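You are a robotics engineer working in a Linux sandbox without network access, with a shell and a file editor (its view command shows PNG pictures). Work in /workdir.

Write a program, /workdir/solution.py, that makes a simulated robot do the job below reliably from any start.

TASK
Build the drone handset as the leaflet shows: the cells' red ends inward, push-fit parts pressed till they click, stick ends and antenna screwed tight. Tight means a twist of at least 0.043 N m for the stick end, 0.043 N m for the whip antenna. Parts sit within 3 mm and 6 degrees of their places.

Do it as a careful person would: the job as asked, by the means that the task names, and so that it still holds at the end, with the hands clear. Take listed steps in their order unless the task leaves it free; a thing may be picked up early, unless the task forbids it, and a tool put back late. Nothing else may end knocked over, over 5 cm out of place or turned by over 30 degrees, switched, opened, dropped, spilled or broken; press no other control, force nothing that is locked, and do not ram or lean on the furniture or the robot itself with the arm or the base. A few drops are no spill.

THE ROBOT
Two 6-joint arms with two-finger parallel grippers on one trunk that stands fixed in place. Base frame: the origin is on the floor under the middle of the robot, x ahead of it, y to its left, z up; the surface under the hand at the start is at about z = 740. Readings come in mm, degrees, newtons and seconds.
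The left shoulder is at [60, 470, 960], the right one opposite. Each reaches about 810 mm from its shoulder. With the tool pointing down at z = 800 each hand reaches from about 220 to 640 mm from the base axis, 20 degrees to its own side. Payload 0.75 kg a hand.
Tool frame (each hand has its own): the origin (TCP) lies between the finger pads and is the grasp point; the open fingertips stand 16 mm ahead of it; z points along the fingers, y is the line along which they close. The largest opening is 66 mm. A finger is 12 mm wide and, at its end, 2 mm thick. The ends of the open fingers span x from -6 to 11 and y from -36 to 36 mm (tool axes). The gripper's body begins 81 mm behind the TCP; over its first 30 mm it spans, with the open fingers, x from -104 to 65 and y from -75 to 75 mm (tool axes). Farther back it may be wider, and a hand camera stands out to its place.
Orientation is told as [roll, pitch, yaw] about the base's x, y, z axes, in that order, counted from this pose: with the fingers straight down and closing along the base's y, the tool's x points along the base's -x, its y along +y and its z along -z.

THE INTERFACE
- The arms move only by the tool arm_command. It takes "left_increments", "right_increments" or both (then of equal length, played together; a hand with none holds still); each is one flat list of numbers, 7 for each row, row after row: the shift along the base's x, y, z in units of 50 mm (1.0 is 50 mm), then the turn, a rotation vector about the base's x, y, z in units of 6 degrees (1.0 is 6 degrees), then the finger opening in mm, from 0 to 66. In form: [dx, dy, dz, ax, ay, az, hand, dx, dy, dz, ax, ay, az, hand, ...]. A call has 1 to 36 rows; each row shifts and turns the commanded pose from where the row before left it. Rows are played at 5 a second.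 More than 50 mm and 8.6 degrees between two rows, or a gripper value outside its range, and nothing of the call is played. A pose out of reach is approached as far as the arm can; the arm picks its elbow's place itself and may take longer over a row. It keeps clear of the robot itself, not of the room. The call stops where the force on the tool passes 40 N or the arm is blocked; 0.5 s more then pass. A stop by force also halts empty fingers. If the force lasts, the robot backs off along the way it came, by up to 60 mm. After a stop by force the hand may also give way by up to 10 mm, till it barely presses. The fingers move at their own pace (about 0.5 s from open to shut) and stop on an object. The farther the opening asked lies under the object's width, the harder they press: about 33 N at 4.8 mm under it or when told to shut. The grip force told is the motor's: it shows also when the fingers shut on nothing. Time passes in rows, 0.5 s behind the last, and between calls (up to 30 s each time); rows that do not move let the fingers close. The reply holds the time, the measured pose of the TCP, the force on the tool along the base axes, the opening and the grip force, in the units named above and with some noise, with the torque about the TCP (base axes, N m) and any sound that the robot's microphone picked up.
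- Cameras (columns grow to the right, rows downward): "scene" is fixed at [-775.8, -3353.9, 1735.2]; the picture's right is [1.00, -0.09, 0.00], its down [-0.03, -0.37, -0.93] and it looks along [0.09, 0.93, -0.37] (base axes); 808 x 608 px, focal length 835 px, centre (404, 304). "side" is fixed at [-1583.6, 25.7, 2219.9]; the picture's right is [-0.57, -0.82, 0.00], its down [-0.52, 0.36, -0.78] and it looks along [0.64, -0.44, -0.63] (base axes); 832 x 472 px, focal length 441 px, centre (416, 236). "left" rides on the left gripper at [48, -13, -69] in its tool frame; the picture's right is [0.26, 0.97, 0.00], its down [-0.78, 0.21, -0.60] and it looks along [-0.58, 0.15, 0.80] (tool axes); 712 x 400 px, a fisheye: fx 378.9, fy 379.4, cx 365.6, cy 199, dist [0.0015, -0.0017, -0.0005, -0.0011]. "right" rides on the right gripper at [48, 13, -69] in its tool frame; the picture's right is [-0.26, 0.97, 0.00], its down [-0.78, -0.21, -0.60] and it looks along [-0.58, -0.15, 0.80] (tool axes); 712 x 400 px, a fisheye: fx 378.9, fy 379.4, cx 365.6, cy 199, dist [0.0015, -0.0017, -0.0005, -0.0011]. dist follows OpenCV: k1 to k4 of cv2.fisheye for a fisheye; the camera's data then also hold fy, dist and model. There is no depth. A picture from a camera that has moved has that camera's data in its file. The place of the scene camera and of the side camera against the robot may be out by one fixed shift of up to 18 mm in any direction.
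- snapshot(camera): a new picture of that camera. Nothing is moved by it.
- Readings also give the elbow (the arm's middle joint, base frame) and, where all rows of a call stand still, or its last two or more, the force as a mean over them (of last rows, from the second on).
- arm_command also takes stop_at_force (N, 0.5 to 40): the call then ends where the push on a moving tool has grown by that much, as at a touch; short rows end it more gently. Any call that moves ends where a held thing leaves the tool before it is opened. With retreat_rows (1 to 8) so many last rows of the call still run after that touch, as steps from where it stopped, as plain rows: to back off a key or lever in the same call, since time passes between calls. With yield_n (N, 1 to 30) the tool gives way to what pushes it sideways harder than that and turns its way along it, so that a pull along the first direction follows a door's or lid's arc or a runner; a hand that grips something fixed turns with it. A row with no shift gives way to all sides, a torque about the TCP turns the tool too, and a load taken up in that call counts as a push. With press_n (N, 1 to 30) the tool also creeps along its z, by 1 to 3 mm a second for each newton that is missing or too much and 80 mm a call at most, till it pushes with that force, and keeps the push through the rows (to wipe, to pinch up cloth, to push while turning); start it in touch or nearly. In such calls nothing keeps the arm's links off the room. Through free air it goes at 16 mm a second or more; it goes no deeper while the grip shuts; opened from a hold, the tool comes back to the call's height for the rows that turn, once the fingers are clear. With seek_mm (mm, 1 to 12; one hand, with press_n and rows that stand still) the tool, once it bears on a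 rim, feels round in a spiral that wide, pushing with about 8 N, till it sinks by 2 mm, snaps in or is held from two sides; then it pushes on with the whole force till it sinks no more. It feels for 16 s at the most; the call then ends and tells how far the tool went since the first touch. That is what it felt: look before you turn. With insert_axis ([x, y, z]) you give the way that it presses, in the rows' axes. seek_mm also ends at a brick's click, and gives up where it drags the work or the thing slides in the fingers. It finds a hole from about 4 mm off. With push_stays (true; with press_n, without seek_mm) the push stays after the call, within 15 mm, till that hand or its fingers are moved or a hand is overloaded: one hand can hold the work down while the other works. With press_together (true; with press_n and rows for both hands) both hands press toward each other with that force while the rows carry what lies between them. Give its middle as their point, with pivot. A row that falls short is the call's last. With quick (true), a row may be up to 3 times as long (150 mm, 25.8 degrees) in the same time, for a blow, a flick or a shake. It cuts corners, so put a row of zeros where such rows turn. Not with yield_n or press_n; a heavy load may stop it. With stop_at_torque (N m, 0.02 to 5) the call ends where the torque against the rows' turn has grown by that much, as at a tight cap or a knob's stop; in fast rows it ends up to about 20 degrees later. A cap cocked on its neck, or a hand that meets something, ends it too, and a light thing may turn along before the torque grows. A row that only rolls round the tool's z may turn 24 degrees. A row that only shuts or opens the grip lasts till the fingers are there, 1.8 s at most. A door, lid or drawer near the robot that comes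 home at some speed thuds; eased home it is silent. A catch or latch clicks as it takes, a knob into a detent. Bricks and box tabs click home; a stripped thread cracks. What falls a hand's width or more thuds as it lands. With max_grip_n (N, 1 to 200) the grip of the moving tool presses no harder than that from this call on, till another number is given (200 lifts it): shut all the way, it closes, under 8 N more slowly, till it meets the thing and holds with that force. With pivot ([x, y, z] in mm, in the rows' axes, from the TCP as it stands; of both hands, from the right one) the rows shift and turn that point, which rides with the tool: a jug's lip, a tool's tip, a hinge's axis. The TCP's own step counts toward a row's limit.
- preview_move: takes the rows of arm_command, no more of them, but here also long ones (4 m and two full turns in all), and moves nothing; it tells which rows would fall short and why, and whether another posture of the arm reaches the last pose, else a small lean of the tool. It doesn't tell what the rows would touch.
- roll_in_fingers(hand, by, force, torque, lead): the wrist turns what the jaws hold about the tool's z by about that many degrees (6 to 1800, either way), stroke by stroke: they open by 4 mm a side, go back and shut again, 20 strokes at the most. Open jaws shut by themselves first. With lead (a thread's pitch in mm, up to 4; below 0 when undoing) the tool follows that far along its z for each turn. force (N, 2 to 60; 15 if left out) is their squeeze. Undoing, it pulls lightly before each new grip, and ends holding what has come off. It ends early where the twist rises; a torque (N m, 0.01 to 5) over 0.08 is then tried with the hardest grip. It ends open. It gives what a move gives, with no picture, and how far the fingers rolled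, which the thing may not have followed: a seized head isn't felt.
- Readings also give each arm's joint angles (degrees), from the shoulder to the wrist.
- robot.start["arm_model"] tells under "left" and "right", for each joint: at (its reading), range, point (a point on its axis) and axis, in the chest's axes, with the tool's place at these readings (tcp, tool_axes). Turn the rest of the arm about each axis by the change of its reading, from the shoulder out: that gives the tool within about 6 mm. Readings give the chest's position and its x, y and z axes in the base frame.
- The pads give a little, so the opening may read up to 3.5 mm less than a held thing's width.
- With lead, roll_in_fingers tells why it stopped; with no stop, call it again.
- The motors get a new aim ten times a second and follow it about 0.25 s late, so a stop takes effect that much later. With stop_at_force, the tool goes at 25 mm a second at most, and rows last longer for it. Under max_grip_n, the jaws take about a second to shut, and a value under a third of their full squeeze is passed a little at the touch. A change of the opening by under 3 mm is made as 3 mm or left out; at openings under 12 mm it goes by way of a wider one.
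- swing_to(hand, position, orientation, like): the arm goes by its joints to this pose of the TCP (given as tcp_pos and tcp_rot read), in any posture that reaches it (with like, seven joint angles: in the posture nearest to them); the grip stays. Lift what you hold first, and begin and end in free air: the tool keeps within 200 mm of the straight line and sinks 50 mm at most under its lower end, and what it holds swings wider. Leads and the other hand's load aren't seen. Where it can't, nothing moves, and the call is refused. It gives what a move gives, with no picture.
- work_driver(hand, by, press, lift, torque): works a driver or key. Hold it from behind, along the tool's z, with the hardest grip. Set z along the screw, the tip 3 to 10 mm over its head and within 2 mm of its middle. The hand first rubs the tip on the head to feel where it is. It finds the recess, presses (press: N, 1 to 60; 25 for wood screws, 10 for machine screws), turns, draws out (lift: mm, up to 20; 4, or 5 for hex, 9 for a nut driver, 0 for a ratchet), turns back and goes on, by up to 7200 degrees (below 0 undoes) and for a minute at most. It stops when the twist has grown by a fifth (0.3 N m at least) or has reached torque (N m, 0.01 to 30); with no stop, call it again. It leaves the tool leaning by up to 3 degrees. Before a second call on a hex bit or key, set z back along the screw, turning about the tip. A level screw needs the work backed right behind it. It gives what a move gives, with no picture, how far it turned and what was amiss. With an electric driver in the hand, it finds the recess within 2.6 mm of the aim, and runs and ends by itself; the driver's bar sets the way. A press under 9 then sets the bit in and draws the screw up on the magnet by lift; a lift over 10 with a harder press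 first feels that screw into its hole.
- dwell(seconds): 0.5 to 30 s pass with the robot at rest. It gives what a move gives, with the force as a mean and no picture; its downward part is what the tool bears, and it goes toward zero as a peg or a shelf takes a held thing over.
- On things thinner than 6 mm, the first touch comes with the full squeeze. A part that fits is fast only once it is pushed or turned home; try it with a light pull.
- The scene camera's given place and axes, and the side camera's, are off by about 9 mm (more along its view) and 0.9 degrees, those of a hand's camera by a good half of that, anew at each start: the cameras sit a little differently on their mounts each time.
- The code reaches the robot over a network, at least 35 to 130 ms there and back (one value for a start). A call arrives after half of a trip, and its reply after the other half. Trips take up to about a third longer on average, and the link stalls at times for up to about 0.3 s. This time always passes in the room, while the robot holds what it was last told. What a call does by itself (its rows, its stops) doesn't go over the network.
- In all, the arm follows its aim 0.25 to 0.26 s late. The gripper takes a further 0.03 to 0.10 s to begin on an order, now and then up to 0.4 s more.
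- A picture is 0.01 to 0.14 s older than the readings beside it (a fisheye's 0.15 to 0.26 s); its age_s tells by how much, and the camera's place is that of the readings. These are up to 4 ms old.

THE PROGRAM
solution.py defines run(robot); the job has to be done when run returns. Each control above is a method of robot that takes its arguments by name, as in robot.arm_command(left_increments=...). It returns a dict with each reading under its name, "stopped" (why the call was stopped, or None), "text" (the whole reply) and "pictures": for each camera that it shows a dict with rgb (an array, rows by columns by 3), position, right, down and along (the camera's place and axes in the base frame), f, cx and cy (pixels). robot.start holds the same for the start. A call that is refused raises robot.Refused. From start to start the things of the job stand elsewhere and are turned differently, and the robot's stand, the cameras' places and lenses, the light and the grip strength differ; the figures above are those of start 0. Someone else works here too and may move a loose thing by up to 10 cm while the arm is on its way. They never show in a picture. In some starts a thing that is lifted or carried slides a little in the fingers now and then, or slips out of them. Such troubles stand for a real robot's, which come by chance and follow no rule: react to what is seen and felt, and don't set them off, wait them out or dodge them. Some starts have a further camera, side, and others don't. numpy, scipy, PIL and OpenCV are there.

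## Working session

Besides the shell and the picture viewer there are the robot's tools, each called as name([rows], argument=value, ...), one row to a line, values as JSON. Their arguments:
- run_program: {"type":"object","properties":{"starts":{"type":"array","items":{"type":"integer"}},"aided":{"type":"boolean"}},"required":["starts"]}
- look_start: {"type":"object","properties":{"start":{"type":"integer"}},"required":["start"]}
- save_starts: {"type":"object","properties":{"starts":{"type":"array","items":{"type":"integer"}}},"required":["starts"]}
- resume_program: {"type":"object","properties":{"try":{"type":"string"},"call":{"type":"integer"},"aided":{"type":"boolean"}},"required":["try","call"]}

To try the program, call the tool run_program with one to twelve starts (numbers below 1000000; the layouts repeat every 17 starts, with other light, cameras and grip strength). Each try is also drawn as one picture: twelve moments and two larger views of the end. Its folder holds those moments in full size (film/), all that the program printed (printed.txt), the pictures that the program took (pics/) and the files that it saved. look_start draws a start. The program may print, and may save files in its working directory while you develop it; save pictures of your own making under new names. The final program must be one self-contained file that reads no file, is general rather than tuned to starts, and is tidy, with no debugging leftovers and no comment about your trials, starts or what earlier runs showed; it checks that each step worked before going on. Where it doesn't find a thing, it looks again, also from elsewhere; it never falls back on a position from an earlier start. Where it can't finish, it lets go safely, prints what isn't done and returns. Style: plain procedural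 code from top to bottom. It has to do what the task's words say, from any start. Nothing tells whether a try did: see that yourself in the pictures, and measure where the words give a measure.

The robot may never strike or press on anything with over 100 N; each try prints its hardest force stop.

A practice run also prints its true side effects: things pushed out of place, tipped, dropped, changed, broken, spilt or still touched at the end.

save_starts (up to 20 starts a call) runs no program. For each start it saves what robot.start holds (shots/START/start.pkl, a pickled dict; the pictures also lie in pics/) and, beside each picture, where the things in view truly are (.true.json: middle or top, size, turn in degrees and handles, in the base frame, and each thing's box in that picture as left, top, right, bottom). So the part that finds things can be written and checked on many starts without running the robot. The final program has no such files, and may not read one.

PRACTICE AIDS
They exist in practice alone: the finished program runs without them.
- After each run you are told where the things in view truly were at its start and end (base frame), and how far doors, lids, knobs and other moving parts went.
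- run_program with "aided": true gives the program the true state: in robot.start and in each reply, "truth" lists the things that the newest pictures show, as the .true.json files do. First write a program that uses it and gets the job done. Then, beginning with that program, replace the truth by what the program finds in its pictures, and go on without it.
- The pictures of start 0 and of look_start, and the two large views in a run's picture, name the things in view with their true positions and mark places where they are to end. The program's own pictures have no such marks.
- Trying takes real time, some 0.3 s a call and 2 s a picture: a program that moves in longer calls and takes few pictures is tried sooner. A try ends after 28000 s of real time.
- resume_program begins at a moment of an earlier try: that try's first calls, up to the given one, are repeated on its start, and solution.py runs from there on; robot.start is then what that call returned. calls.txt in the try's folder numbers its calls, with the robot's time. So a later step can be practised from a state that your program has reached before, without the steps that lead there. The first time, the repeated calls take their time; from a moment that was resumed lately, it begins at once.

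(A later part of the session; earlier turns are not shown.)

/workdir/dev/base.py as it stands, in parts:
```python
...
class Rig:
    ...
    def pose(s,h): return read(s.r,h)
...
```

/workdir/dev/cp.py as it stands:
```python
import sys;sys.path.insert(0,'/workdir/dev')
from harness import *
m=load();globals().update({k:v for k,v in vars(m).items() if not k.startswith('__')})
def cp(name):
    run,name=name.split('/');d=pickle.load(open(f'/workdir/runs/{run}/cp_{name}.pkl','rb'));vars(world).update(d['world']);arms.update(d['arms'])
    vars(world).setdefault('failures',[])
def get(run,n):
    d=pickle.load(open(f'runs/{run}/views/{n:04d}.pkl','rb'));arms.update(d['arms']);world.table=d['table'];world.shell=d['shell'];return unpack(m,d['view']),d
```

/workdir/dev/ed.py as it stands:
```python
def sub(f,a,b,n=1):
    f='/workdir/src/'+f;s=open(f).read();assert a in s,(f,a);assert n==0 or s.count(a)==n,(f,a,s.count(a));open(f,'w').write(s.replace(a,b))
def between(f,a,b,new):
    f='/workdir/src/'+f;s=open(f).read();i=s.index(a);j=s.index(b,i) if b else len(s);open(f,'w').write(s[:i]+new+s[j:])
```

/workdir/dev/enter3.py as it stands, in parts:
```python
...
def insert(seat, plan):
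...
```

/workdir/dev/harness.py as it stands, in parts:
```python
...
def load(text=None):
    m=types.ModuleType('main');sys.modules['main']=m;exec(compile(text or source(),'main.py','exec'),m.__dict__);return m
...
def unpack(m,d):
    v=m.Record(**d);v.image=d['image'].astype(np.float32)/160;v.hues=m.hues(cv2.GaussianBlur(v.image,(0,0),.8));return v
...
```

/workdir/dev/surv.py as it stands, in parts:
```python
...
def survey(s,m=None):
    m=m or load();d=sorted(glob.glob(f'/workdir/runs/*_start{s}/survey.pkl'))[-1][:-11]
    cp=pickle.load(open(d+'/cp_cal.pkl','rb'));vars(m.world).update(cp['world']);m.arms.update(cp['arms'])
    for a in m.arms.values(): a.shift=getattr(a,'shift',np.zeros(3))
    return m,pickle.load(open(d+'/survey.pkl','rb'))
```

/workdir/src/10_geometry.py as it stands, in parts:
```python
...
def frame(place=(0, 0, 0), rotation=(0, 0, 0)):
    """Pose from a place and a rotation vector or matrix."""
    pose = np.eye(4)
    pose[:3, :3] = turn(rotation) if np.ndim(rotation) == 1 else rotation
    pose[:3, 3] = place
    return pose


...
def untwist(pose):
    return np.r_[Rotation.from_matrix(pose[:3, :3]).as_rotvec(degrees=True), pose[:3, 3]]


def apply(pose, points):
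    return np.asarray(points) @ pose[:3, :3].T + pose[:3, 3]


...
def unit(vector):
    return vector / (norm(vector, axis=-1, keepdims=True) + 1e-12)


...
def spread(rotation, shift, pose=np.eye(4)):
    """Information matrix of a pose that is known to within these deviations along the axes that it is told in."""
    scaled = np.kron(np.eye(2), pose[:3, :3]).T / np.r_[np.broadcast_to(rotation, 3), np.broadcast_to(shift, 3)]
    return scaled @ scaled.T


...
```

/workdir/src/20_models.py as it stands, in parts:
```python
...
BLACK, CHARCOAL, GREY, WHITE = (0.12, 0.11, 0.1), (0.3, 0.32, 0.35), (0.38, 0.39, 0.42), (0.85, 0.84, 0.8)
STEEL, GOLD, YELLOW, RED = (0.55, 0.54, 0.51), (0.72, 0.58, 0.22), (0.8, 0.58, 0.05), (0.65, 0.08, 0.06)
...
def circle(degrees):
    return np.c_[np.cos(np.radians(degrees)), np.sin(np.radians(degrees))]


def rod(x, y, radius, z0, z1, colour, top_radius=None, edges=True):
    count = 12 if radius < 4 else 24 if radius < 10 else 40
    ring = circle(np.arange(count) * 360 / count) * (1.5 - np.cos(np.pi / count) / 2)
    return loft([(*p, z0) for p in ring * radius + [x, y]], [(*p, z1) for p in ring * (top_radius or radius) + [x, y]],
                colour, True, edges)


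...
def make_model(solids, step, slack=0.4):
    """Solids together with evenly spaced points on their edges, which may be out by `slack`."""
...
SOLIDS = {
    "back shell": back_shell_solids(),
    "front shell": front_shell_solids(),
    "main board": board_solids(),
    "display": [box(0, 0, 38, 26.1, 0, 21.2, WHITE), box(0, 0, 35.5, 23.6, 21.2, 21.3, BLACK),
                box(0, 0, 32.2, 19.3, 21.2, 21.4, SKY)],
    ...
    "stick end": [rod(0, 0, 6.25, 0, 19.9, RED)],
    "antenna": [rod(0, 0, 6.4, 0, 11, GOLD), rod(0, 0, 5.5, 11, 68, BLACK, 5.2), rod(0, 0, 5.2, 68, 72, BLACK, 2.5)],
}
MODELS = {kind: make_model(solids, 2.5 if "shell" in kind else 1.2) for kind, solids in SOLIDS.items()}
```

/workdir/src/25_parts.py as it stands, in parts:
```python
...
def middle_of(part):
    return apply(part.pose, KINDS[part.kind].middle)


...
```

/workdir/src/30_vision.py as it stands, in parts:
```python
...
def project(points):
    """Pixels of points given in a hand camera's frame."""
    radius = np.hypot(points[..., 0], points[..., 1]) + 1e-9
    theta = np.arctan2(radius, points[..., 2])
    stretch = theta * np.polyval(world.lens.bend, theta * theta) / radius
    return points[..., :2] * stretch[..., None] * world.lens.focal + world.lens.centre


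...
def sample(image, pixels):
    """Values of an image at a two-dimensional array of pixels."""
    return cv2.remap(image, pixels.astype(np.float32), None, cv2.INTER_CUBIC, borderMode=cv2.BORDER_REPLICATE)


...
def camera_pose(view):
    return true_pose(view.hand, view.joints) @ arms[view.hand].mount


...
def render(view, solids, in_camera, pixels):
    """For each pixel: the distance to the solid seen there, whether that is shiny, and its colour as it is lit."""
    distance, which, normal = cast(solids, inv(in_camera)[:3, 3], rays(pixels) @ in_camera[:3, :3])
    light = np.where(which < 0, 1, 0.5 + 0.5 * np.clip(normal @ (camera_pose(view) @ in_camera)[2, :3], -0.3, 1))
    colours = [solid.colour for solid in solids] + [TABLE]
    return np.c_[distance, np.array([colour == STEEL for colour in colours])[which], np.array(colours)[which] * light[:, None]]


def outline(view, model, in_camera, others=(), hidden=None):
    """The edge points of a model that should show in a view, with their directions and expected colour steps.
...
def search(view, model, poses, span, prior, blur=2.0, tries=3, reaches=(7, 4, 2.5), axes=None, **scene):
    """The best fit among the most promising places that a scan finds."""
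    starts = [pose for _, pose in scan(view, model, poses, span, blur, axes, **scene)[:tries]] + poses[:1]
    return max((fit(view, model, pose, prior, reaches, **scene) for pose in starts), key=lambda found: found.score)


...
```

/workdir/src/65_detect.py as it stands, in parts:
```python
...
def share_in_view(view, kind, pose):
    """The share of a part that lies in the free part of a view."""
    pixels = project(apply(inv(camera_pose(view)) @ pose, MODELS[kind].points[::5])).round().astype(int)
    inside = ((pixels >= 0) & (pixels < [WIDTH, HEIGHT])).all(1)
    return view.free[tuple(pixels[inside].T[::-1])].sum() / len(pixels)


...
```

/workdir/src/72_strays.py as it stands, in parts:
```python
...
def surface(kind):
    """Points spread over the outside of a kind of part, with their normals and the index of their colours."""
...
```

View /tmp/m.jpg

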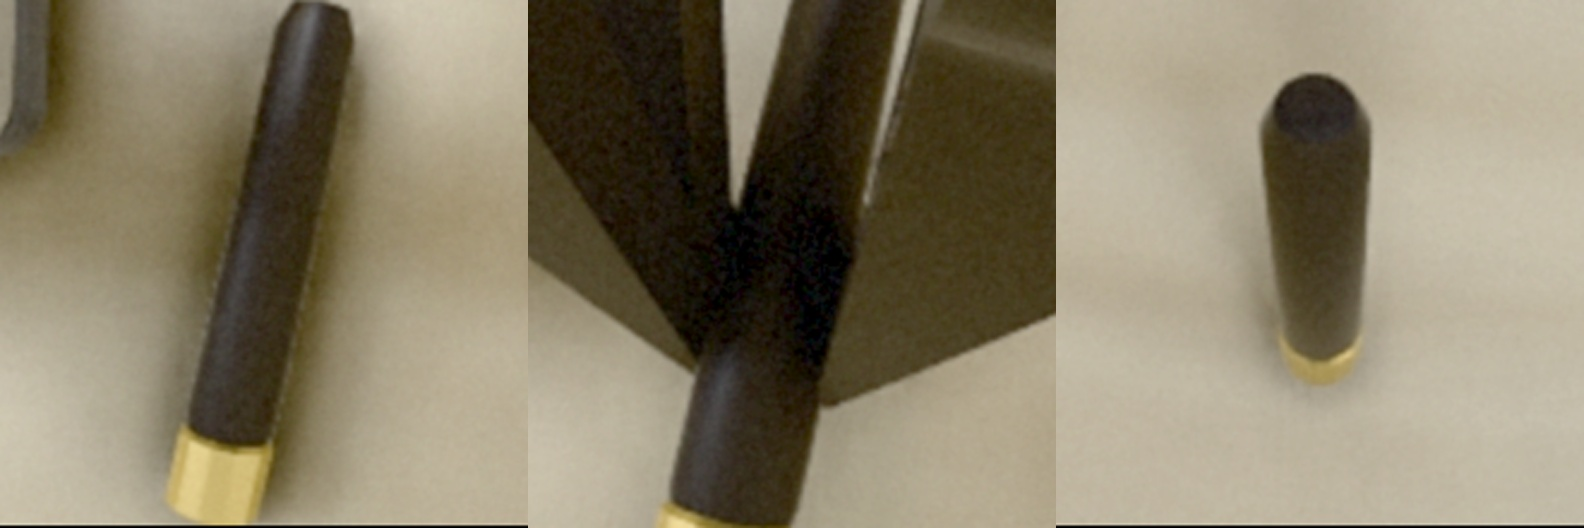

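```bash
cd /workdir && cat > dev/ant.py <<'E'
import sys;sys.path.insert(0,'/workdir/dev')
from cp import *
m.debug=lambda *a:0
import copy
cases=[]
for f in sorted(glob.glob('runs/04[03]_start*/trace.txt')):
    run=f.split('/')[1]
    for l in open(f):
        g=re.match(r'\[(\d+)\] # (close) antenna',l)
        if not g: continue
        cp(run+'/cal');v,d=get(run,int(g[1]));T=[t for t in d['truth'] if 'antenna' in t['name']]
        if not T: continue
        t=T[0];cam=camera_pose(v)
        if t['tilt']<10: ps=[frame((*t['centre'][:2],t['foot_top_z'][0]))]
        else: ps=[frame(t['centre'],y*Z)@frame(rotation=90*Y)@frame(-36*Z) for y in range(0,360,10)]
        r=search(v,MODELS['antenna'],[inv(cam)@p for p in ps],9,spread(2,(6,6,3)),2.5,3,(8,4,2.5))
        if r.score>.45: cases.append((v,r.in_camera,copy.deepcopy(dict(arms)),world.lens,world.table,t['tilt']))
print(len(cases),[c[-1] for c in cases])
def solids(p): return [rod(0,0,p[0],0,p[1],GOLD),rod(0,0,p[2],p[1],p[4],BLACK,p[3]),rod(0,0,p[3],p[4],72,BLACK,p[5])]
def ev(p):
    M=make_model(solids(p),1.2,0);S=[]
    for v,ic,a,lens,tb,tilt in cases:
        arms.update(a);world.lens=lens
        r=fit(v,M,ic,spread(1.5,(6,6,3)),(4,2.5));S.append(r.score*(4 if tilt>10 else 1))
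    return np.sum(S)/sum(4 if c[-1]>10 else 1 for c in cases)
p=np.array([6.4,11,5.5,5.2,68,4.0]);best=ev(p);print(ev([6.4,11,5.5,5.2,68,2.5]),best)
for step in (1,.5):
    for k,s in enumerate((.2,.8,.2,.2,1,.4)):
        for sg in (1,-1):
            while True:
                q=p.copy();q[k]+=sg*s*step;e=ev(q)
                if e>best+.001: p,best=q,e
                else: break
    print(p,best)
E
time python3 dev/ant.py
```

```text
22 [0, 0, 0, 0, 0, 0, 0, 0, 0, 0, 0, 0, 0, 0, 0, 0, 0, 0, 0, 0, 0, 0]
0.5609349559916533 0.6050499083111843
[ 6.2 11.8  6.1  5.6 68.   4. ] 0.7535239470879197
[ 6.1 12.2  6.1  5.5 68.   4. ] 0.7677172768239977
real	0m18.919s
user	0m18.233s
sys	0m0.585s
```

```bash
cd /workdir && cat >> dev/ant.py <<'E'
ims=[]
for P in ([6.4,11,5.5,5.5,68,4.2],p):
    M=make_model(solids(P),1.2,0);row=[];print(ev(P))
    for v,ic,a,lens,tb,tilt in cases[::4][:6]:
        arms.update(a);world.lens=lens
        r=fit(v,M,ic,spread(1.5,(6,6,3)),(4,2.5));print(untwist(inv(ic)@r.in_camera).round(1),round(r.score,2),end=';')
        s=4;im=cv2.resize((255*np.clip(v.image[...,::-1],0,1)**.6).astype(np.uint8),None,fx=s,fy=s,interpolation=cv2.INTER_CUBIC)
        e=outline(v,M,r.in_camera)
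        for q in (project(apply(r.in_camera,e.points))+.5)*s-.5: cv2.circle(im,tuple((q*16).astype(int)),12,(255,0,255),-1,cv2.LINE_AA,4)
        u=(project(apply(r.in_camera,42*Z))*s).astype(int)+400
        row.append(np.pad(im,((400,400),(400,400),(0,0)))[u[1]-290:u[1]+290,u[0]-125:u[0]+125][::-1,::-1])
    ims.append(np.hstack(row))
cv2.imwrite('/tmp/m.jpg',np.vstack(ims))
E
python3 dev/ant.py
```

```text
22 [0, 0, 0, 0, 0, 0, 0, 0, 0, 0, 0, 0, 0, 0, 0, 0, 0, 0, 0, 0, 0, 0]
0.5609349559916533 0.6050499083111843
[ 6.2 11.8  6.1  5.6 68.   4. ] 0.7535239470879197
[ 6.1 12.2  6.1  5.5 68.   4. ] 0.7677172768239977
0.5887389329643411
[-0.4 -0.6 -0.2  0.   0.2 -0.1] 0.46;[ 1.4  0.  -0.2 -0.4  0.7 -0.8] 0.57;[ 0.1  0.   0.1  0.1  1.5 -1.6] 0.59;[ 0.8 -0.2  0.   0.3  1.  -1.6] 0.65;[-0.4 -0.4 -0.   0.7 -0.6 -2.2] 0.59;[-0.1 -0.4  0.   0.8 -0.1 -2.1] 0.54;0.7677172768239977
[ 0.2  0.1  0.   0.9 -0.2 -3. ] 0.66;[ 0.2  0.4  0.  -0.2  1.9 -2.5] 0.76;[-1.6  0.2 -0.   0.1  1.7 -2.3] 0.83;[-0.4  0.1 -0.   0.4  1.8 -3.3] 0.83;[-0.   0.3  0.   1.  -1.1 -3.7] 0.77;[-0.   0.1  0.   1.7 -0.3 -3.7] 0.66;
```

View /tmp/m.jpg

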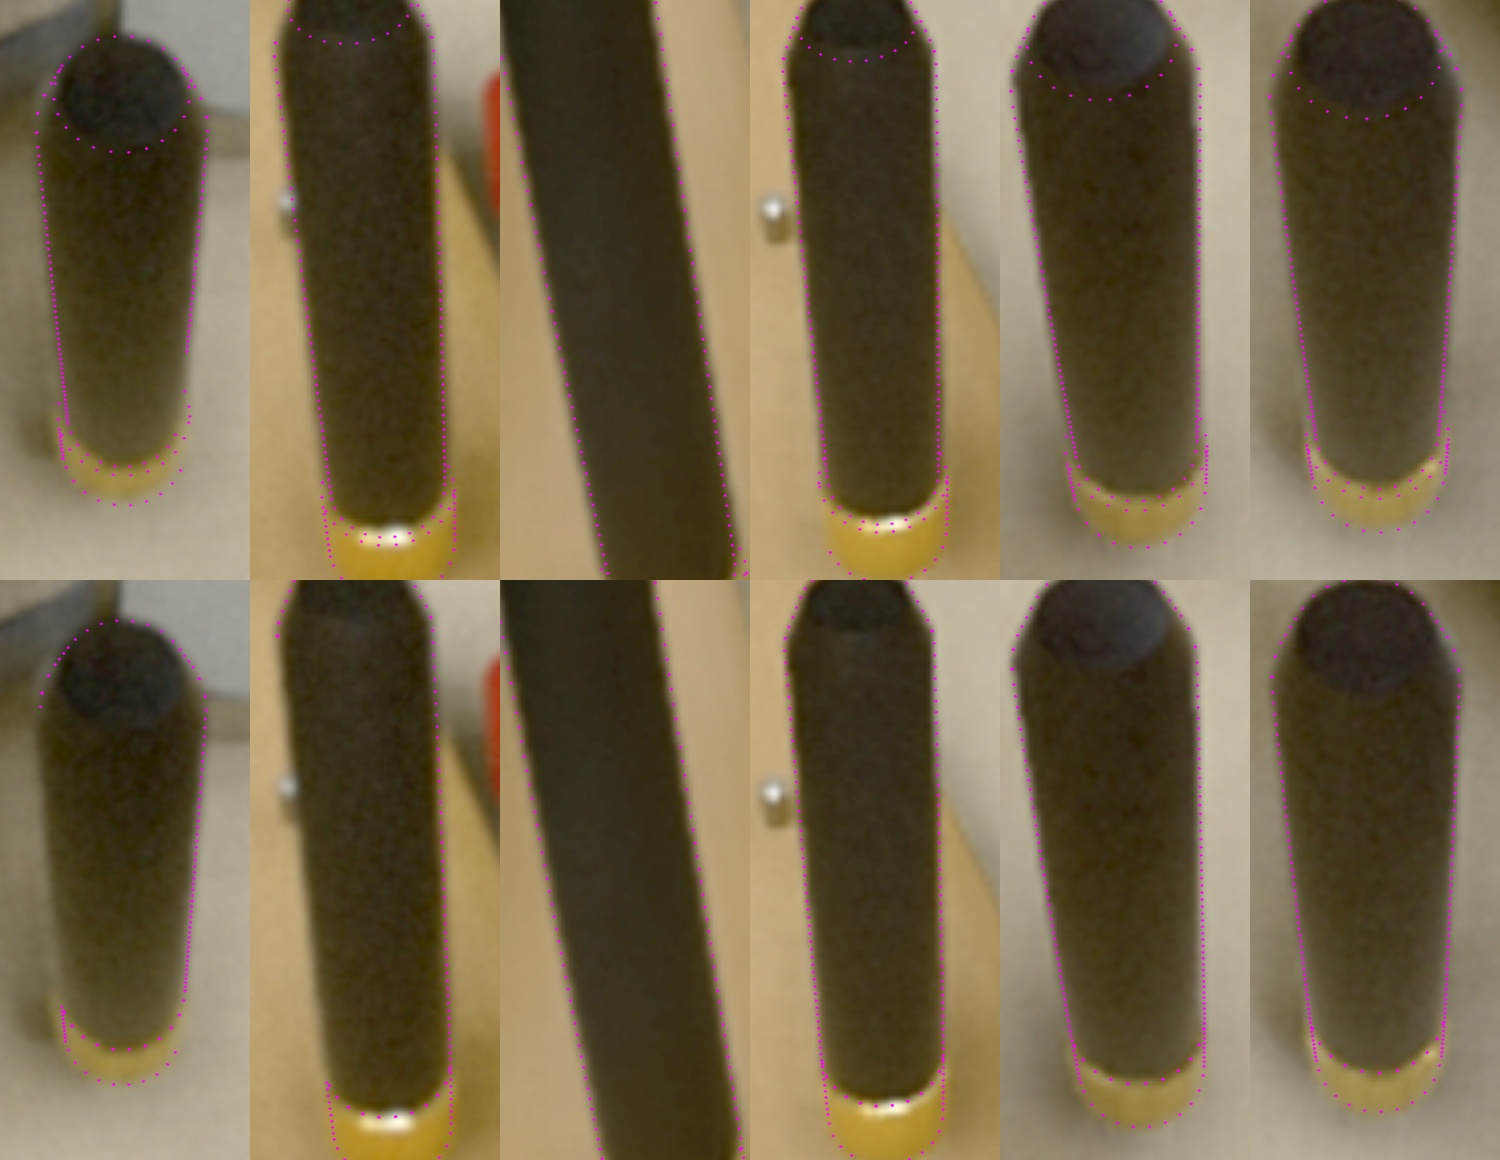

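```bash
cd /workdir && python3 - <<'E'
import sys;sys.path.insert(0,'/workdir/dev')
from ed import *
sub('20_models.py','[rod(0, 0, 6.4, 0, 11, GOLD), rod(0, 0, 5.5, 11, 68, BLACK, 5.2), rod(0, 0, 5.2, 68, 72, BLACK, 2.5)]','[rod(0, 0, 6.3, 0, 12, GOLD), rod(0, 0, 5.5, 12, 67, BLACK), rod(0, 0, 5.5, 67, 72, BLACK, 3.7)]')
E
cat > dev/cols.py <<'E'
import sys;sys.path.insert(0,'/workdir/dev')
from cp import *
m.debug=lambda *a:0
# colour samples from the survey views of well found parts
out=[]
names={v:k for k,v in vars(m).items() if isinstance(v,tuple) and len(v)==3 and k.isupper() and isinstance(v[0],float)}
for run in sorted(glob.glob('runs/04[03]_start*/cp_stock.pkl')):
    run=run.split('/')[1];cp(run+'/stock');V=[unpack(m,d) for d in pickle.load(open(f'runs/{run}/survey.pkl','rb'))[:27]]
    for p in world.parts:
        skin=surface(p.kind)
        vs=sorted([v for v in V if share_in_view(v,p.kind,p.pose)>.95],key=lambda v:norm(camera_pose(v)[:3,3]-middle_of(p)))[:3]
        for v in vs:
            r=fit(v,MODELS[p.kind],inv(camera_pose(v))@p.pose,spread(1,2),(4,2.5));ic=r.in_camera
            if r.score<.45: continue
            pts=apply(ic,skin.points);u=project(pts);nz=skin.normals@p.pose[2,:3];face=-(skin.normals@ic[:3,:3].T*unit(pts)).sum(1)
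            ok=face>.3
            seen=[render(v,SOLIDS[p.kind],ic,u+d) for d in ([0,0],[2,0],[-2,0],[0,2],[0,-2])]
            for s in seen: ok&=(np.abs(s[:,0]-norm(pts,axis=1))<4)&(np.abs(s[:,2:]-seen[0][:,2:]).max(1)<.1)
            c=sample(v.image,u[None])[0]
            for k in np.nonzero(ok)[0]: out.append((p.kind,skin.colours[skin.index[k]],nz[k],c[k],run))
pickle.dump(out,open('/tmp/cols.pkl','wb'))
for key in sorted({(o[0],o[1]) for o in out}):
    for lab,lo,hi in (('top',.75,2),('side',-.3,.35)):
        C=np.array([o[3] for o in out if (o[0],o[1])==key and lo<o[2]<hi])
        if len(C)>30:
            L=np.log(np.maximum(C,0)+.08);print(key[0][:9].ljust(9),str(names.get(key[1],key[1])).ljust(8),lab.ljust(4),len(C),np.median(C,0),'lum sd %.2f'%L.mean(1).std(),'chroma sd %.3f'%np.sqrt(((L-L.mean(1,keepdims=True)).var(0)).mean()))
E
time python3 dev/cols.py
```

```text
antenna   BLACK    top  90 [0.07 0.06 0.04] lum sd 0.13 chroma sd 0.060
antenna   BLACK    side 1071 [0.1  0.07 0.02] lum sd 0.12 chroma sd 0.066
antenna   GOLD     side 79 [0.49 0.35 0.05] lum sd 0.12 chroma sd 0.071
cell      (0.15, 0.6, 0.28) top  2448 [0.14 0.52 0.24] lum sd 0.18 chroma sd 0.076
cell      (0.15, 0.6, 0.28) side 138 [0.22 0.32 0.16] lum sd 0.24 chroma sd 0.218
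cell      RED      top  378 [0.67 0.13 0.07] lum sd 0.21 chroma sd 0.122
cell      RED      side 34 [0.42 0.1  0.03] lum sd 0.14 chroma sd 0.158
display   SKY      top  810 [0.21 0.48 0.61] lum sd 0.10 chroma sd 0.053
display   WHITE    side 435 [0.43 0.4  0.33] lum sd 0.21 chroma sd 0.029
fan       (0.16, 0.16, 0.16) top  1337 [0.07 0.06 0.06] lum sd 0.31 chroma sd 0.065
fan       (0.16, 0.16, 0.16) side 282 [0.06 0.05 0.02] lum sd 0.15 chroma sd 0.048
fan       CHARCOAL top  146 [0.25 0.28 0.3 ] lum sd 0.16 chroma sd 0.022
front she WHITE    top  54 [0.73 0.73 0.68] lum sd 0.11 chroma sd 0.004
gimbal    BLACK    top  1830 [0.07 0.07 0.06] lum sd 0.32 chroma sd 0.050
gimbal    BLACK    side 883 [0.08 0.06 0.02] lum sd 0.14 chroma sd 0.069
knob      BLUE     top  1686 [0.11 0.33 0.57] lum sd 0.09 chroma sd 0.068
knob      BLUE     side 889 [0.04 0.15 0.28] lum sd 0.17 chroma sd 0.104
main boar GREEN    top  1789 [0.05 0.34 0.17] lum sd 0.14 chroma sd 0.135
main boar GOLD     top  60 [0.62 0.53 0.26] lum sd 0.13 chroma sd 0.038
radio mod STEEL    top  1704 [0.44 0.43 0.4 ] lum sd 0.18 chroma sd 0.018
radio mod STEEL    side 135 [0.3  0.27 0.19] lum sd 0.12 chroma sd 0.029
speaker   BLACK    top  991 [0.06 0.06 0.05] lum sd 0.31 chroma sd 0.047
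speaker   STEEL    side 219 [0.29 0.25 0.15] lum sd 0.12 chroma sd 0.044
stick end RED      top  1508 [0.57 0.08 0.03] lum sd 0.25 chroma sd 0.106
stick end RED      side 246 [0.38 0.07 0.02] lum sd 0.20 chroma sd 0.109
switch    STEEL    top  247 [0.41 0.4  0.36] lum sd 0.30 chroma sd 0.030
switch    STEEL    side 112 [0.22 0.19 0.11] lum sd 0.20 chroma sd 0.073
switch    YELLOW   top  1840 [0.77 0.56 0.04] lum sd 0.11 chroma sd 0.114
switch    YELLOW   side 963 [0.42 0.3  0.01] lum sd 0.14 chroma sd 0.092
real	0m49.589s
user	0m39.605s
sys	0m9.643s
```

```bash
cd /workdir && cat > dev/cols2.py <<'E'
import sys;sys.path.insert(0,'/workdir/dev')
from cp import *
out=pickle.load(open('/tmp/cols.pkl','rb'))
names={v:k for k,v in vars(m).items() if isinstance(v,tuple) and len(v)==3 and k.isupper() and isinstance(v[0],float)}
def new(image,colour):
    wanted=np.log(np.asarray(colour)+.05);ratio=np.log(np.maximum(image,0)+.05)-wanted;light=ratio.mean(-1)
    tint=(ratio+light[...,None]*[.1,.03,-.13]).var(-1)/(.015+.2*wanted.std(-1)+.016/np.exp(wanted.mean(-1)))**2
    sq=tint+(light/np.where(light>0,.4,.8))**2
    return sq/(sq+1.5)
for key in sorted({(o[0],o[1]) for o in out}):
    for lab,lo,hi in (('top',.75,2),('side',-.3,.35)):
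        C=np.array([o[3] for o in out if (o[0],o[1])==key and lo<o[2]<hi])
        if len(C)>30: print(key[0][:9].ljust(9),str(names.get(key[1],key[1]))[:8].ljust(8),lab.ljust(4),*['%.2f %.2f |'%(f(C,.85*np.array(key[1])).mean(),np.minimum(f(C,TABLE),f(C,WOOD)).mean()) for f in (unlike,new)])
cp('043_start9/cal');v,d=get('043_start9',1273);ims=[]
for f in (unlike,new): ims.append(np.hstack([f(v.image,c) for c in (TABLE,.85*np.array(BLACK))]))
cv2.imwrite('/tmp/m.jpg',(np.vstack(ims)*255).astype(np.uint8))
E
python3 dev/cols2.py
```

```text
antenna   BLACK    top  0.62 0.76 | 0.26 0.86 |
antenna   BLACK    side 0.94 0.71 | 0.69 0.73 |
antenna   GOLD     side 0.73 0.90 | 0.66 0.87 |
cell      (0.15, 0 top  0.22 0.94 | 0.20 0.94 |
cell      (0.15, 0 side 0.67 0.67 | 0.61 0.67 |
cell      RED      top  0.41 0.92 | 0.37 0.91 |
cell      RED      side 0.52 0.86 | 0.44 0.84 |
display   SKY      top  0.15 0.96 | 0.16 0.96 |
display   WHITE    side 0.58 0.25 | 0.32 0.34 |
fan       (0.16, 0 top  0.62 0.83 | 0.41 0.91 |
fan       (0.16, 0 side 0.94 0.76 | 0.66 0.82 |
fan       CHARCOAL top  0.15 0.84 | 0.15 0.89 |
front she WHITE    top  0.05 0.56 | 0.07 0.46 |
gimbal    BLACK    top  0.48 0.81 | 0.27 0.91 |
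gimbal    BLACK    side 0.87 0.72 | 0.55 0.79 |
knob      BLUE     top  0.32 0.97 | 0.33 0.97 |
knob      BLUE     side 0.37 0.97 | 0.31 0.98 |
main boar GREEN    top  0.26 0.95 | 0.24 0.96 |
main boar GOLD     top  0.30 0.24 | 0.27 0.23 |
radio mod STEEL    top  0.17 0.48 | 0.11 0.59 |
radio mod STEEL    side 0.84 0.43 | 0.63 0.42 |
speaker   BLACK    top  0.50 0.81 | 0.29 0.91 |
speaker   STEEL    side 0.89 0.42 | 0.77 0.43 |
stick end RED      top  0.37 0.94 | 0.31 0.93 |
stick end RED      side 0.43 0.92 | 0.35 0.89 |
switch    STEEL    top  0.31 0.47 | 0.24 0.58 |
switch    STEEL    side 0.92 0.52 | 0.81 0.52 |
switch    YELLOW   top  0.22 0.95 | 0.20 0.94 |
switch    YELLOW   side 0.25 0.94 | 0.26 0.92 |
```

```bash
cd /workdir && W=150 ./tr 043_start9 1153 1182 | grep -E "# (enter|work|home|hover|handset)" | cut -c1-110; for f in runs/04[03]_start*/trace.txt; do awk '/# SEAT/{s=$4} /# enter/{e=$0} /# home 0/{if(s>=16){n=split(e,a," "); print FILENAME, s, a[n-2],a[n-1],a[n], $NF=="]"?$(NF-1):$NF}}' $f; done | sed 's/runs.//;s/.trace.txt//' | tr '\n' ';'
```

```text
[1155] # handset 5 0.62 435.98 [-0.4 0.2 -0.3 0.5 -0.1 -0.9]
[1155] # work antenna 0.6 [-0.1 0.1 -0. -0.1 0. -0.1] TRUE 488 174 809 -106 1
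[1157] # handset 5 0.61 472.21 [-0.2 -0.2 -0. -0.1 -0.2 -0.5]
[1157] # work antenna 0.52 [-0. 0.2 -0. -0.1 0.1 -0.3] TRUE 490 174 790 -106 1
[1157] # hover [ 0.3 0. -0.1 -0. -0.9 2.3]
[1159] # enter [ 0.4 0.2 -0.1 0. -0. 9.1] 2.3 -0.8 0
[1160] # enter [ 0.2 -0.4 -0.2 3.2 -0.6 10. ] 3.2 2.7 0
[1161] # enter [ 0.2 0.1 -0.1 2.6 0.1 9.8] 3.0 4.7 0
[1162] # handset 5 0.6 479.11 [-0. -0. -0. -0.2 0.1 -0.1]
[1162] # work antenna 0.57 [-0. 0.2 0. 0.1 0. -0.3] TRUE 492 174 786 -106 1
[1163] # enter [ 0.3 0.2 -0.1 2.5 0.1 10.1] 3.3 4.7 1
[1164] # handset 5 0.59 474.83 [ 0.1 -0.1 -0.1 0.1 0.1 -0.3]
[1164] # work antenna 0.61 [ 0. 0.1 0. 0.1 -0. -0.1] TRUE 493 174 786 -106 1
[1165] # enter [ 0.5 1. -0.1 -0.1 0.8 9.6] 2.8 3.6 2
[1166] # enter [ 0.5 1. -0.2 -1. 0.9 5.9] -0.9 3.0 2
[1168] # home 0 0 [ 0.5 1. -0.2 -1. 0.8 5.9]
[1172] # home 1 0 [ 0.3 0.3 -0.9 0.7 0.5 5.8]
[1176] # home 2 0 [ 0. -0.3 -1. 2.2 0.2 5.6]
[1178] # handset 5 0.61 454.16 [-0. 0.1 0.3 0.7 0.2 0.1]
[1178] # work antenna 0.4 [-0.1 0. 0. -0.6 -0. -0.1] TRUE 488 177 803 -104 4
[1180] # handset 5 0.6 463.69 [-0.1 -0. -0. -0.3 -0.3 0.1]
[1180] # work antenna 0.42 [ 0. 0. -0. 0. 0. -0.] TRUE 490 176 788 -104 5
[1180] # hover [-0.2 -0.1 -0.1 -0. -0.5 1.2]
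[1181] # enter [-0.2 -0.1 0. 0.8 0.6 10.8] 4.0 0.4 0
[1182] # enter [-0.2 -0.2 0. 2.4 0.6 10.6] 3.8 4.0 0
040_start0 16 -2.8 0.1 0 6.3];040_start0 17 -4.2 0.2 0 2.6];040_start0 18 -3.7 -0.1 5 3.1];040_start1 16 -3.3 -0.6 0 -2.2];040_start1 17 -2.4 -1.6 0 0.4];040_start1 18 -3.0 -0.9 0 -1.2];040_start2 16 -3.2 -1.2 0 -1.4];040_start2 18 -4.0 -0.3 4 2.5];040_start3 16 -2.2 0.5 0 2.7];040_start3 17 -2.4 -0.2 0 3.3];040_start3 18 -4.4 -1.5 1 2.3];040_start4 16 -3.1 -0.2 0 -2.1];040_start4 18 -2.3 -0.8 0 -1.1];043_start11 18 -2.7 2.8 2 4.1];043_start6 16 -2.8 -0.8 0 6.1];043_start6 18 -4.0 2.1 4 2.8];043_start7 16 -2.7 -0.3 0 6.3];043_start7 17 -2.3 -0.2 0 5.8];043_start7 18 -2.1 3.2 3 4.9];043_start7 18 -2.4 2.2 9 4.6];043_start9 16 -2.4 -0.6 2 5.8];043_start9 18 -0.9 3.0 2 5.9];043_start9 18 -2.5 1.6 0 4.2];
```

```bash
cd /workdir && python3 - <<'E'
import pickle,glob,re,numpy as np
for f in sorted(glob.glob('runs/0[234]*_start*/log.pkl')):
    try: L=pickle.load(open(f,'rb'))
    except Exception: continue
    for n,name,kw,r in L:
        if re.search('lean|blocked|struck|touch',r['text']) or (r['stopped'] and 'force' in str(r['stopped'])):
            h=kw.get('hand') or ('right' if 'right_increments' in kw else 'left')
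            ex=[l for l in r['text'].split('\n') if not re.match(r'(time|left_|right_|chest|left joints|right joints|stops so)',l)]
            print(f.split('/')[1],n,h,np.round(r[h+'_tcp_pos']).astype(int).tolist(),np.round(r[h+'_joint angles']).astype(int).tolist(),np.round(r[h+'_elbow']).astype(int).tolist(),' '.join(ex)[:150])
E
ls runs/043_start13; grep -l leant runs/*/* 2>/dev/null | head
```

```text
calls.txt
cp_cal.pkl
cp_done0.pkl
cp_shell.pkl
cp_stock.pkl
dbg
film
film.png
log.pkl
pics
printed.txt
solution.py
stray_120.pkl
stray_144.pkl
stray_167.pkl
stray_242.pkl
stray_258.pkl
stray_272.pkl
stray_284.pkl
stray_299.pkl
stray_313.pkl
stray_330.pkl
stray_342.pkl
stray_353.pkl
stray_361.pkl
stray_369.pkl
stray_381.pkl
stray_398.pkl
stray_414.pkl
stray_430.pkl
stray_443.pkl
stray_458.pkl
stray_466.pkl
stray_476.pkl
stray_491.pkl
stray_499.pkl
stray_507.pkl
stray_523.pkl
stray_531.pkl
stray_539.pkl
stray_547.pkl
stray_559.pkl
stray_571.pkl
stray_579.pkl
stray_587.pkl
stray_599.pkl
stray_607.pkl
stray_619.pkl
stray_637.pkl
stray_652.pkl
stray_660.pkl
survey.pkl
trace.txt
views
runs/024_start7/trace.txt
runs/027_start7/log.pkl
runs/027_start7/trace.txt
runs/043_start12/log.pkl
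runs/043_start12/trace.txtTraceback (most recent call last):
  File "<stdin>", line 5, in <module>
ValueError: too many values to unpack (expected 4)
```

```bash
cd /workdir && python3 - <<'E'
import pickle,glob,re,numpy as np
for f in sorted(glob.glob('runs/0[234]*_start*/log.pkl')):
    try: L=pickle.load(open(f,'rb'))
    except Exception: continue
    if not L or len(L[0])!=4: continue
    for n,name,kw,r in L:
        if re.search('lean|blocked|struck|touch',r['text']) or (r['stopped'] and 'force' in str(r['stopped'])):
            h=kw.get('hand') or ('right' if 'right_increments' in kw else 'left')
            ex=[l for l in r['text'].split('\n') if not re.match(r'(time|left_|right_|chest|left joints|right joints|stops so)',l)]
            print(f.split('/')[1],n,h,np.round(r[h+'_tcp_pos']).astype(int).tolist(),np.round(r[h+'_joint angles']).astype(int).tolist(),np.round(r[h+'_elbow']).astype(int).tolist(),' '.join(ex)[:150])
E
grep -h leant runs/024_start7/trace.txt | cut -c1-330
```

```text
027_start7 209 left [416, 151, 764] [42, 39, 0, 91, 1, 46, 41] [236, 315, 1157] stopped in row 1 (left hand): the force on the tool passed its limit at 40 N (the readings are from after the stop); the commanded pose is now the mea
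027_start7 492 right [291, -30, 787] [81, 42, 0, 102, -81, 53, 134] [100, -228, 1143] the right wrist leant on something, up to 5 N
027_start7 493 right [287, -446, 967] [5, -21, 0, 130, 1, 72, 4] [6, -475, 1261] the right wrist leant on something, up to 4 N
027_start7 501 right [289, -29, 788] [81, 42, 0, 102, -80, 54, 134] [98, -227, 1142] right hand out of reach, approached as far as the arm can: row 21 (row 21: the arm would meet the robot's body; short by 12.0 mm and 2.0 degrees) the 
027_start7 503 right [291, -450, 968] [4, -20, 0, 129, 1, 73, 3] [11, -473, 1262] the right wrist leant on something, up to 5 N
027_start7 511 right [290, -28, 788] [81, 42, 0, 102, -81, 53, 134] [98, -228, 1142] right hand out of reach, approached as far as the arm can: row 21 (row 21: the arm would meet the robot's body; short by 8.0 mm and 1.0 degrees) the r
027_start7 513 right [290, -449, 967] [4, -21, 0, 129, 1, 72, 2] [10, -474, 1262] the right wrist leant on something, up to 7 N
027_start7 521 right [289, -30, 788] [81, 42, 0, 102, -80, 53, 134] [98, -228, 1143] right hand out of reach, approached as far as the arm can: row 21 (row 21: the arm would meet the robot's body; short by 11.0 mm and 1.0 degrees) the 
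027_start7 523 right [292, -449, 967] [4, -20, 0, 129, 1, 73, 3] [13, -473, 1262] the right wrist leant on something, up to 9 N
027_start7 531 right [291, -26, 788] [81, 42, 0, 101, -81, 53, 134] [99, -227, 1142] right hand out of reach, approached as far as the arm can: row 21 (row 21: the arm would meet the robot's body; short by 9.0 mm and 1.0 degrees) the r
027_start7 533 right [291, -448, 967] [4, -20, 0, 129, 1, 72, 2] [11, -474, 1262] the right wrist leant on something, up to 6 N
027_start7 543 right [291, -30, 787] [81, 42, 0, 102, -81, 53, 134] [100, -228, 1143] right hand out of reach, approached as far as the arm can: row 1 (row 1: the arm would meet the robot's body; short by 11.0 mm and 1.0 degrees) the ri
027_start7 544 right [291, -30, 787] [81, 42, 0, 102, -81, 53, 134] [100, -228, 1143] right hand out of reach, approached as far as the arm can: row 1 (row 1: the arm would meet the robot's body; short by 31.0 mm and 0.0 degrees) the ri
027_start7 545 right [291, -30, 787] [81, 42, 0, 102, -81, 53, 134] [100, -228, 1143] right hand out of reach, approached as far as the arm can: row 1 (row 1: the arm would meet the robot's body; short by 31.0 mm and 0.0 degrees) the ri
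027_start7 546 right [291, -30, 787] [81, 42, 0, 102, -81, 53, 134] [100, -228, 1143] right hand out of reach, approached as far as the arm can: row 1 (row 1: the arm would meet the robot's body; short by 31.0 mm and 0.0 degrees) the ri
027_start7 547 right [291, -30, 787] [81, 42, 0, 102, -81, 53, 134] [100, -228, 1143] right hand out of reach, approached as far as the arm can: row 1 (row 1: the arm would meet the robot's body; short by 32.0 mm and 0.0 degrees) the ri
027_start7 548 right [291, -30, 787] [81, 42, 0, 102, -81, 53, 134] [100, -228, 1143] right hand out of reach, approached as far as the arm can: row 1 (row 1: the arm would meet the robot's body; short by 6.0 mm and 0.0 degrees) the rig
027_start7 549 right [291, -30, 787] [81, 42, 0, 102, -81, 53, 134] [100, -228, 1143] right hand out of reach, approached as far as the arm can: row 1 (row 1: the arm would meet the robot's body; short by 21.0 mm and 0.0 degrees) the ri
027_start7 550 right [291, -30, 787] [81, 42, 0, 102, -81, 53, 134] [100, -228, 1143] right hand out of reach, approached as far as the arm can: row 1 (row 1: the arm would meet the robot's body; short by 21.0 mm and 0.0 degrees) the ri
027_start7 551 right [291, -30, 787] [81, 42, 0, 102, -81, 53, 134] [100, -228, 1143] the right wrist leant on something, up to 6 N
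027_start7 552 right [288, -448, 967] [4, -21, 0, 130, 1, 72, 3] [8, -474, 1261] the right wrist leant on something, up to 5 N
027_start7 560 right [288, -31, 788] [81, 42, 0, 102, -80, 53, 134] [98, -228, 1143] right hand out of reach, approached as far as the arm can: row 21 (row 21: the arm would meet the robot's body; short by 9.0 mm and 1.0 degrees) the r
027_start7 562 right [289, -444, 968] [5, -21, 0, 129, 2, 73, 4] [8, -475, 1261] the right wrist leant on something, up to 7 N
027_start7 572 right [291, -30, 788] [81, 42, 0, 102, -82, 52, 134] [100, -228, 1143] right hand out of reach, approached as far as the arm can: row 1 (row 1: the arm would meet the robot's body; short by 11.0 mm and 1.0 degrees) the ri
027_start7 573 right [291, -30, 788] [81, 42, 0, 102, -82, 52, 134] [100, -228, 1143] right hand out of reach, approached as far as the arm can: row 1 (row 1: the arm would meet the robot's body; short by 32.0 mm and 0.0 degrees) the ri
027_start7 574 right [291, -30, 788] [81, 42, 0, 102, -82, 52, 134] [100, -228, 1143] right hand out of reach, approached as far as the arm can: row 1 (row 1: the arm would meet the robot's body; short by 30.0 mm and 0.0 degrees) the ri
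027_start7 575 right [291, -30, 788] [81, 42, 0, 102, -82, 52, 134] [100, -228, 1143] right hand out of reach, approached as far as the arm can: row 1 (row 1: the arm would meet the robot's body; short by 30.0 mm and 0.0 degrees) the ri
027_start7 576 right [291, -30, 788] [81, 42, 0, 102, -82, 52, 134] [100, -228, 1143] right hand out of reach, approached as far as the arm can: row 1 (row 1: the arm would meet the robot's body; short by 31.0 mm and 0.0 degrees) the ri
027_start7 577 right [291, -29, 788] [81, 42, 0, 102, -82, 52, 134] [100, -228, 1143] right hand out of reach, approached as far as the arm can: row 1 (row 1: the arm would meet the robot's body; short by 6.0 mm and 0.0 degrees) the rig
027_start7 578 right [291, -29, 788] [81, 42, 0, 102, -82, 52, 134] [100, -228, 1143] right hand out of reach, approached as far as the arm can: row 1 (row 1: the arm would meet the robot's body; short by 21.0 mm and 0.0 degrees) the ri
027_start7 579 right [291, -29, 788] [81, 42, 0, 102, -82, 52, 134] [100, -228, 1143] right hand out of reach, approached as far as the arm can: row 1 (row 1: the arm would meet the robot's body; short by 22.0 mm and 0.0 degrees) the ri
027_start7 580 right [291, -30, 788] [81, 42, 0, 102, -81, 52, 134] [100, -228, 1143] the right wrist leant on something, up to 7 N
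027_start7 581 right [288, -450, 970] [4, -21, 0, 129, 1, 73, 3] [6, -474, 1261] the right wrist leant on something, up to 4 N
027_start7 589 right [290, -31, 789] [81, 42, 0, 102, -81, 54, 134] [98, -228, 1143] right hand out of reach, approached as far as the arm can: row 21 (row 21: the arm would meet the robot's body; short by 14.0 mm and 2.0 degrees) the 
027_start7 591 right [290, -30, 789] [81, 42, 0, 102, -81, 54, 134] [98, -228, 1143] right hand out of reach, approached as far as the arm can: row 1 (row 1: the arm would meet the robot's body; short by 12.0 mm and 0.0 degrees) the ri
027_start7 599 right [289, -29, 789] [81, 42, 0, 102, -81, 54, 134] [98, -228, 1143] the right wrist leant on something, up to 7 N
027_start7 600 right [287, -445, 969] [5, -22, 0, 130, 1, 73, 4] [6, -475, 1261] the right wrist leant on something, up to 5 N
027_start7 1194 right [334, -24, 770] [74, 45, 0, 100, -88, 46, 135] [128, -225, 1130] the right wrist leant on something, up to 4 N
043_start12 227 left [432, 511, 797] [-30, 45, 0, 99, 50, 84, -150] [279, 598, 1131] the left forearm leant on something, up to 6 N
043_start12 228 left [434, 511, 825] [-30, 41, 0, 99, 50, 86, -148] [269, 590, 1148] the left forearm leant on something, up to 12 N stopped in row 3 (left hand): the arm was blocked; the commanded pose is now the measured one
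043_start12 249 left [391, 528, 784] [-32, 39, 0, 107, 41, 76, -149] [259, 596, 1155] the left forearm leant on something, up to 25 N
043_start12 250 left [392, 529, 791] [-32, 38, 0, 107, 41, 76, -148] [256, 593, 1160] the left forearm leant on something, up to 24 N stopped in row 2 (left hand): the arm was blocked; the commanded pose is now the measured one
043_start12 1345 left [325, 247, 787] [39, 20, 0, 122, 3, 37, 0] [181, 371, 1223] heard: snap stopped in row 6 (left hand): the force on the tool passed its limit at 49 N (the readings are from after the stop); the commanded pose is
043_start13 265 left [374, 407, 777] [11, 19, 0, 127, 2, 35, 27] [210, 441, 1225] stopped in row 2 (left hand): the force on the tool passed its limit at 55 N (the readings are from after the stop); the commanded pose is now the mea
043_start13 346 left [362, 412, 784] [29, 16, 0, 140, -66, 31, 94] [183, 403, 1232] stopped in row 2 (left hand): the force on the tool passed its limit at 40 N (the readings are from after the stop); the commanded pose is now the mea
043_start13 450 left [380, 387, 775] [24, 22, 0, 124, -24, 39, 33] [213, 403, 1216] stopped in row 1 (left hand): the force on the tool passed its limit at 42 N (the readings are from after the stop); the commanded pose is now the mea
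043_start13 484 left [390, 403, 770] [22, 18, 0, 137, -67, 18, -111] [201, 415, 1226] stopped in row 2 (left hand): the force on the tool passed its limit at 54 N (the readings are from after the stop); the commanded pose is now the mea
[121]   arm_ l 36  [620.3, 536.9, 896.0] [-23.7, -75.4, -5.6] F [7.7, 3.4, -3.7] g 30.0 0.1 t 233.7 stopped in row 14 (left hand): the arm was blocked (forearm on something outside); the commanded pose is now the measured one the left forearm leant on something, up to 41 N / hardest press of base, trunk or arm so far: 37 N / sto
```

View /workdir/start0/pics/000_side.png

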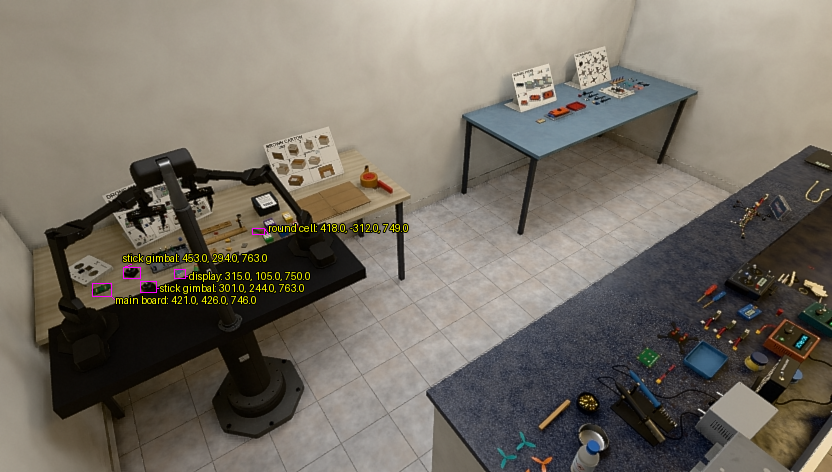

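```bash
cd /workdir && python3 - <<'E'
import sys;sys.path.insert(0,'/workdir/dev')
from cp import *
from scipy.spatial.transform import Rotation as R
def wrist(r,h):
    rot=R.from_euler('xyz',r[h+'_tcp_rot'],degrees=True).as_matrix()@TOOL_DOWN;p=frame(r[h+'_tcp_pos'],rot);return apply(p,-WRIST*Z),p
for f in sorted(glob.glob('runs/04[03]_start*/log.pkl')):
    L=pickle.load(open(f,'rb'));W=np.array([np.r_[wrist(r,'left')[0],n,'leant' in r['text']] for n,_,_,r in L]);V=np.array([wrist(r,'right')[0] for n,_,_,r in L])
    print(f.split('/')[1],'maxy',W[W[:,1].argmax()].round(),'maxx',W[:,0].max().round(),V[:,0].max().round(),'miny',V[:,1].min().round(),W[W[:,4]>0].round().tolist())
cp('043_start12/cal');S=pickle.load(open('runs/043_start12/survey.pkl','rb'));V=[unpack(m,d) for d in S[:27]]
V=sorted(V,key=lambda v:-camera_pose(v)[1,3])[:4];ims=[]
for v in V:
    im=(255*np.clip(v.image[...,::-1],0,1)**.8).astype(np.uint8).copy()
    for y in (600,650,700,750):
        for x in range(200,900,10):
            q=apply(inv(camera_pose(v)),[x,y,740.])
            if q[2]>0: cv2.circle(im,tuple(project(q).astype(int)),1,(0,0,255) if y%100==0 else (255,0,0),-1)
    ims.append(im[::-1,::-1])
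cv2.imwrite('/tmp/m.jpg',np.vstack([np.hstack(ims[:2]),np.hstack(ims[2:])]))
E
```

```text
040_start0 maxy [ 384.  609.  958. 1077.    0.] maxx 586.0 571.0 miny -454.0 []
040_start1 maxy [ 335.  569. 1096.   37.    0.] maxx 638.0 602.0 miny -458.0 []
040_start2 maxy [ 365.  595. 1094. 1074.    0.] maxx 599.0 611.0 miny -453.0 []
040_start3 maxy [ 336.  564. 1102.   37.    0.] maxx 595.0 576.0 miny -452.0 []
040_start4 maxy [ 358.  592. 1094.  957.    0.] maxx 573.0 583.0 miny -451.0 []
040_start5 maxy [ 367.  584. 1105.  359.    0.] maxx 594.0 565.0 miny -450.0 []
043_start10 maxy [ 339.  566. 1103.   37.    0.] maxx 598.0 629.0 miny -450.0 []
043_start11 maxy [ 337.  566. 1106.   37.    0.] maxx 597.0 561.0 miny -449.0 []
043_start12 maxy [433. 688. 890. 227.   1.] maxx 567.0 547.0 miny -451.0 [[433.0, 688.0, 890.0, 227.0, 1.0], [436.0, 687.0, 919.0, 228.0, 1.0], [401.0, 686.0, 907.0, 249.0, 1.0], [402.0, 686.0, 915.0, 250.0, 1.0]]
043_start13 maxy [ 341.  563. 1093.   37.    0.] maxx 591.0 507.0 miny -450.0 []
043_start6 maxy [ 335.  565. 1100.   37.    0.] maxx 530.0 598.0 miny -455.0 []
043_start7 maxy [553. 587. 919. 970.   0.] maxx 595.0 602.0 miny -455.0 []
043_start8 maxy [ 366.  583. 1092.  822.    0.] maxx 626.0 622.0 miny -450.0 []
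043_start9 maxy [ 501.  599.  900. 1284.    0.] maxx 629.0 611.0 miny -458.0 []
```

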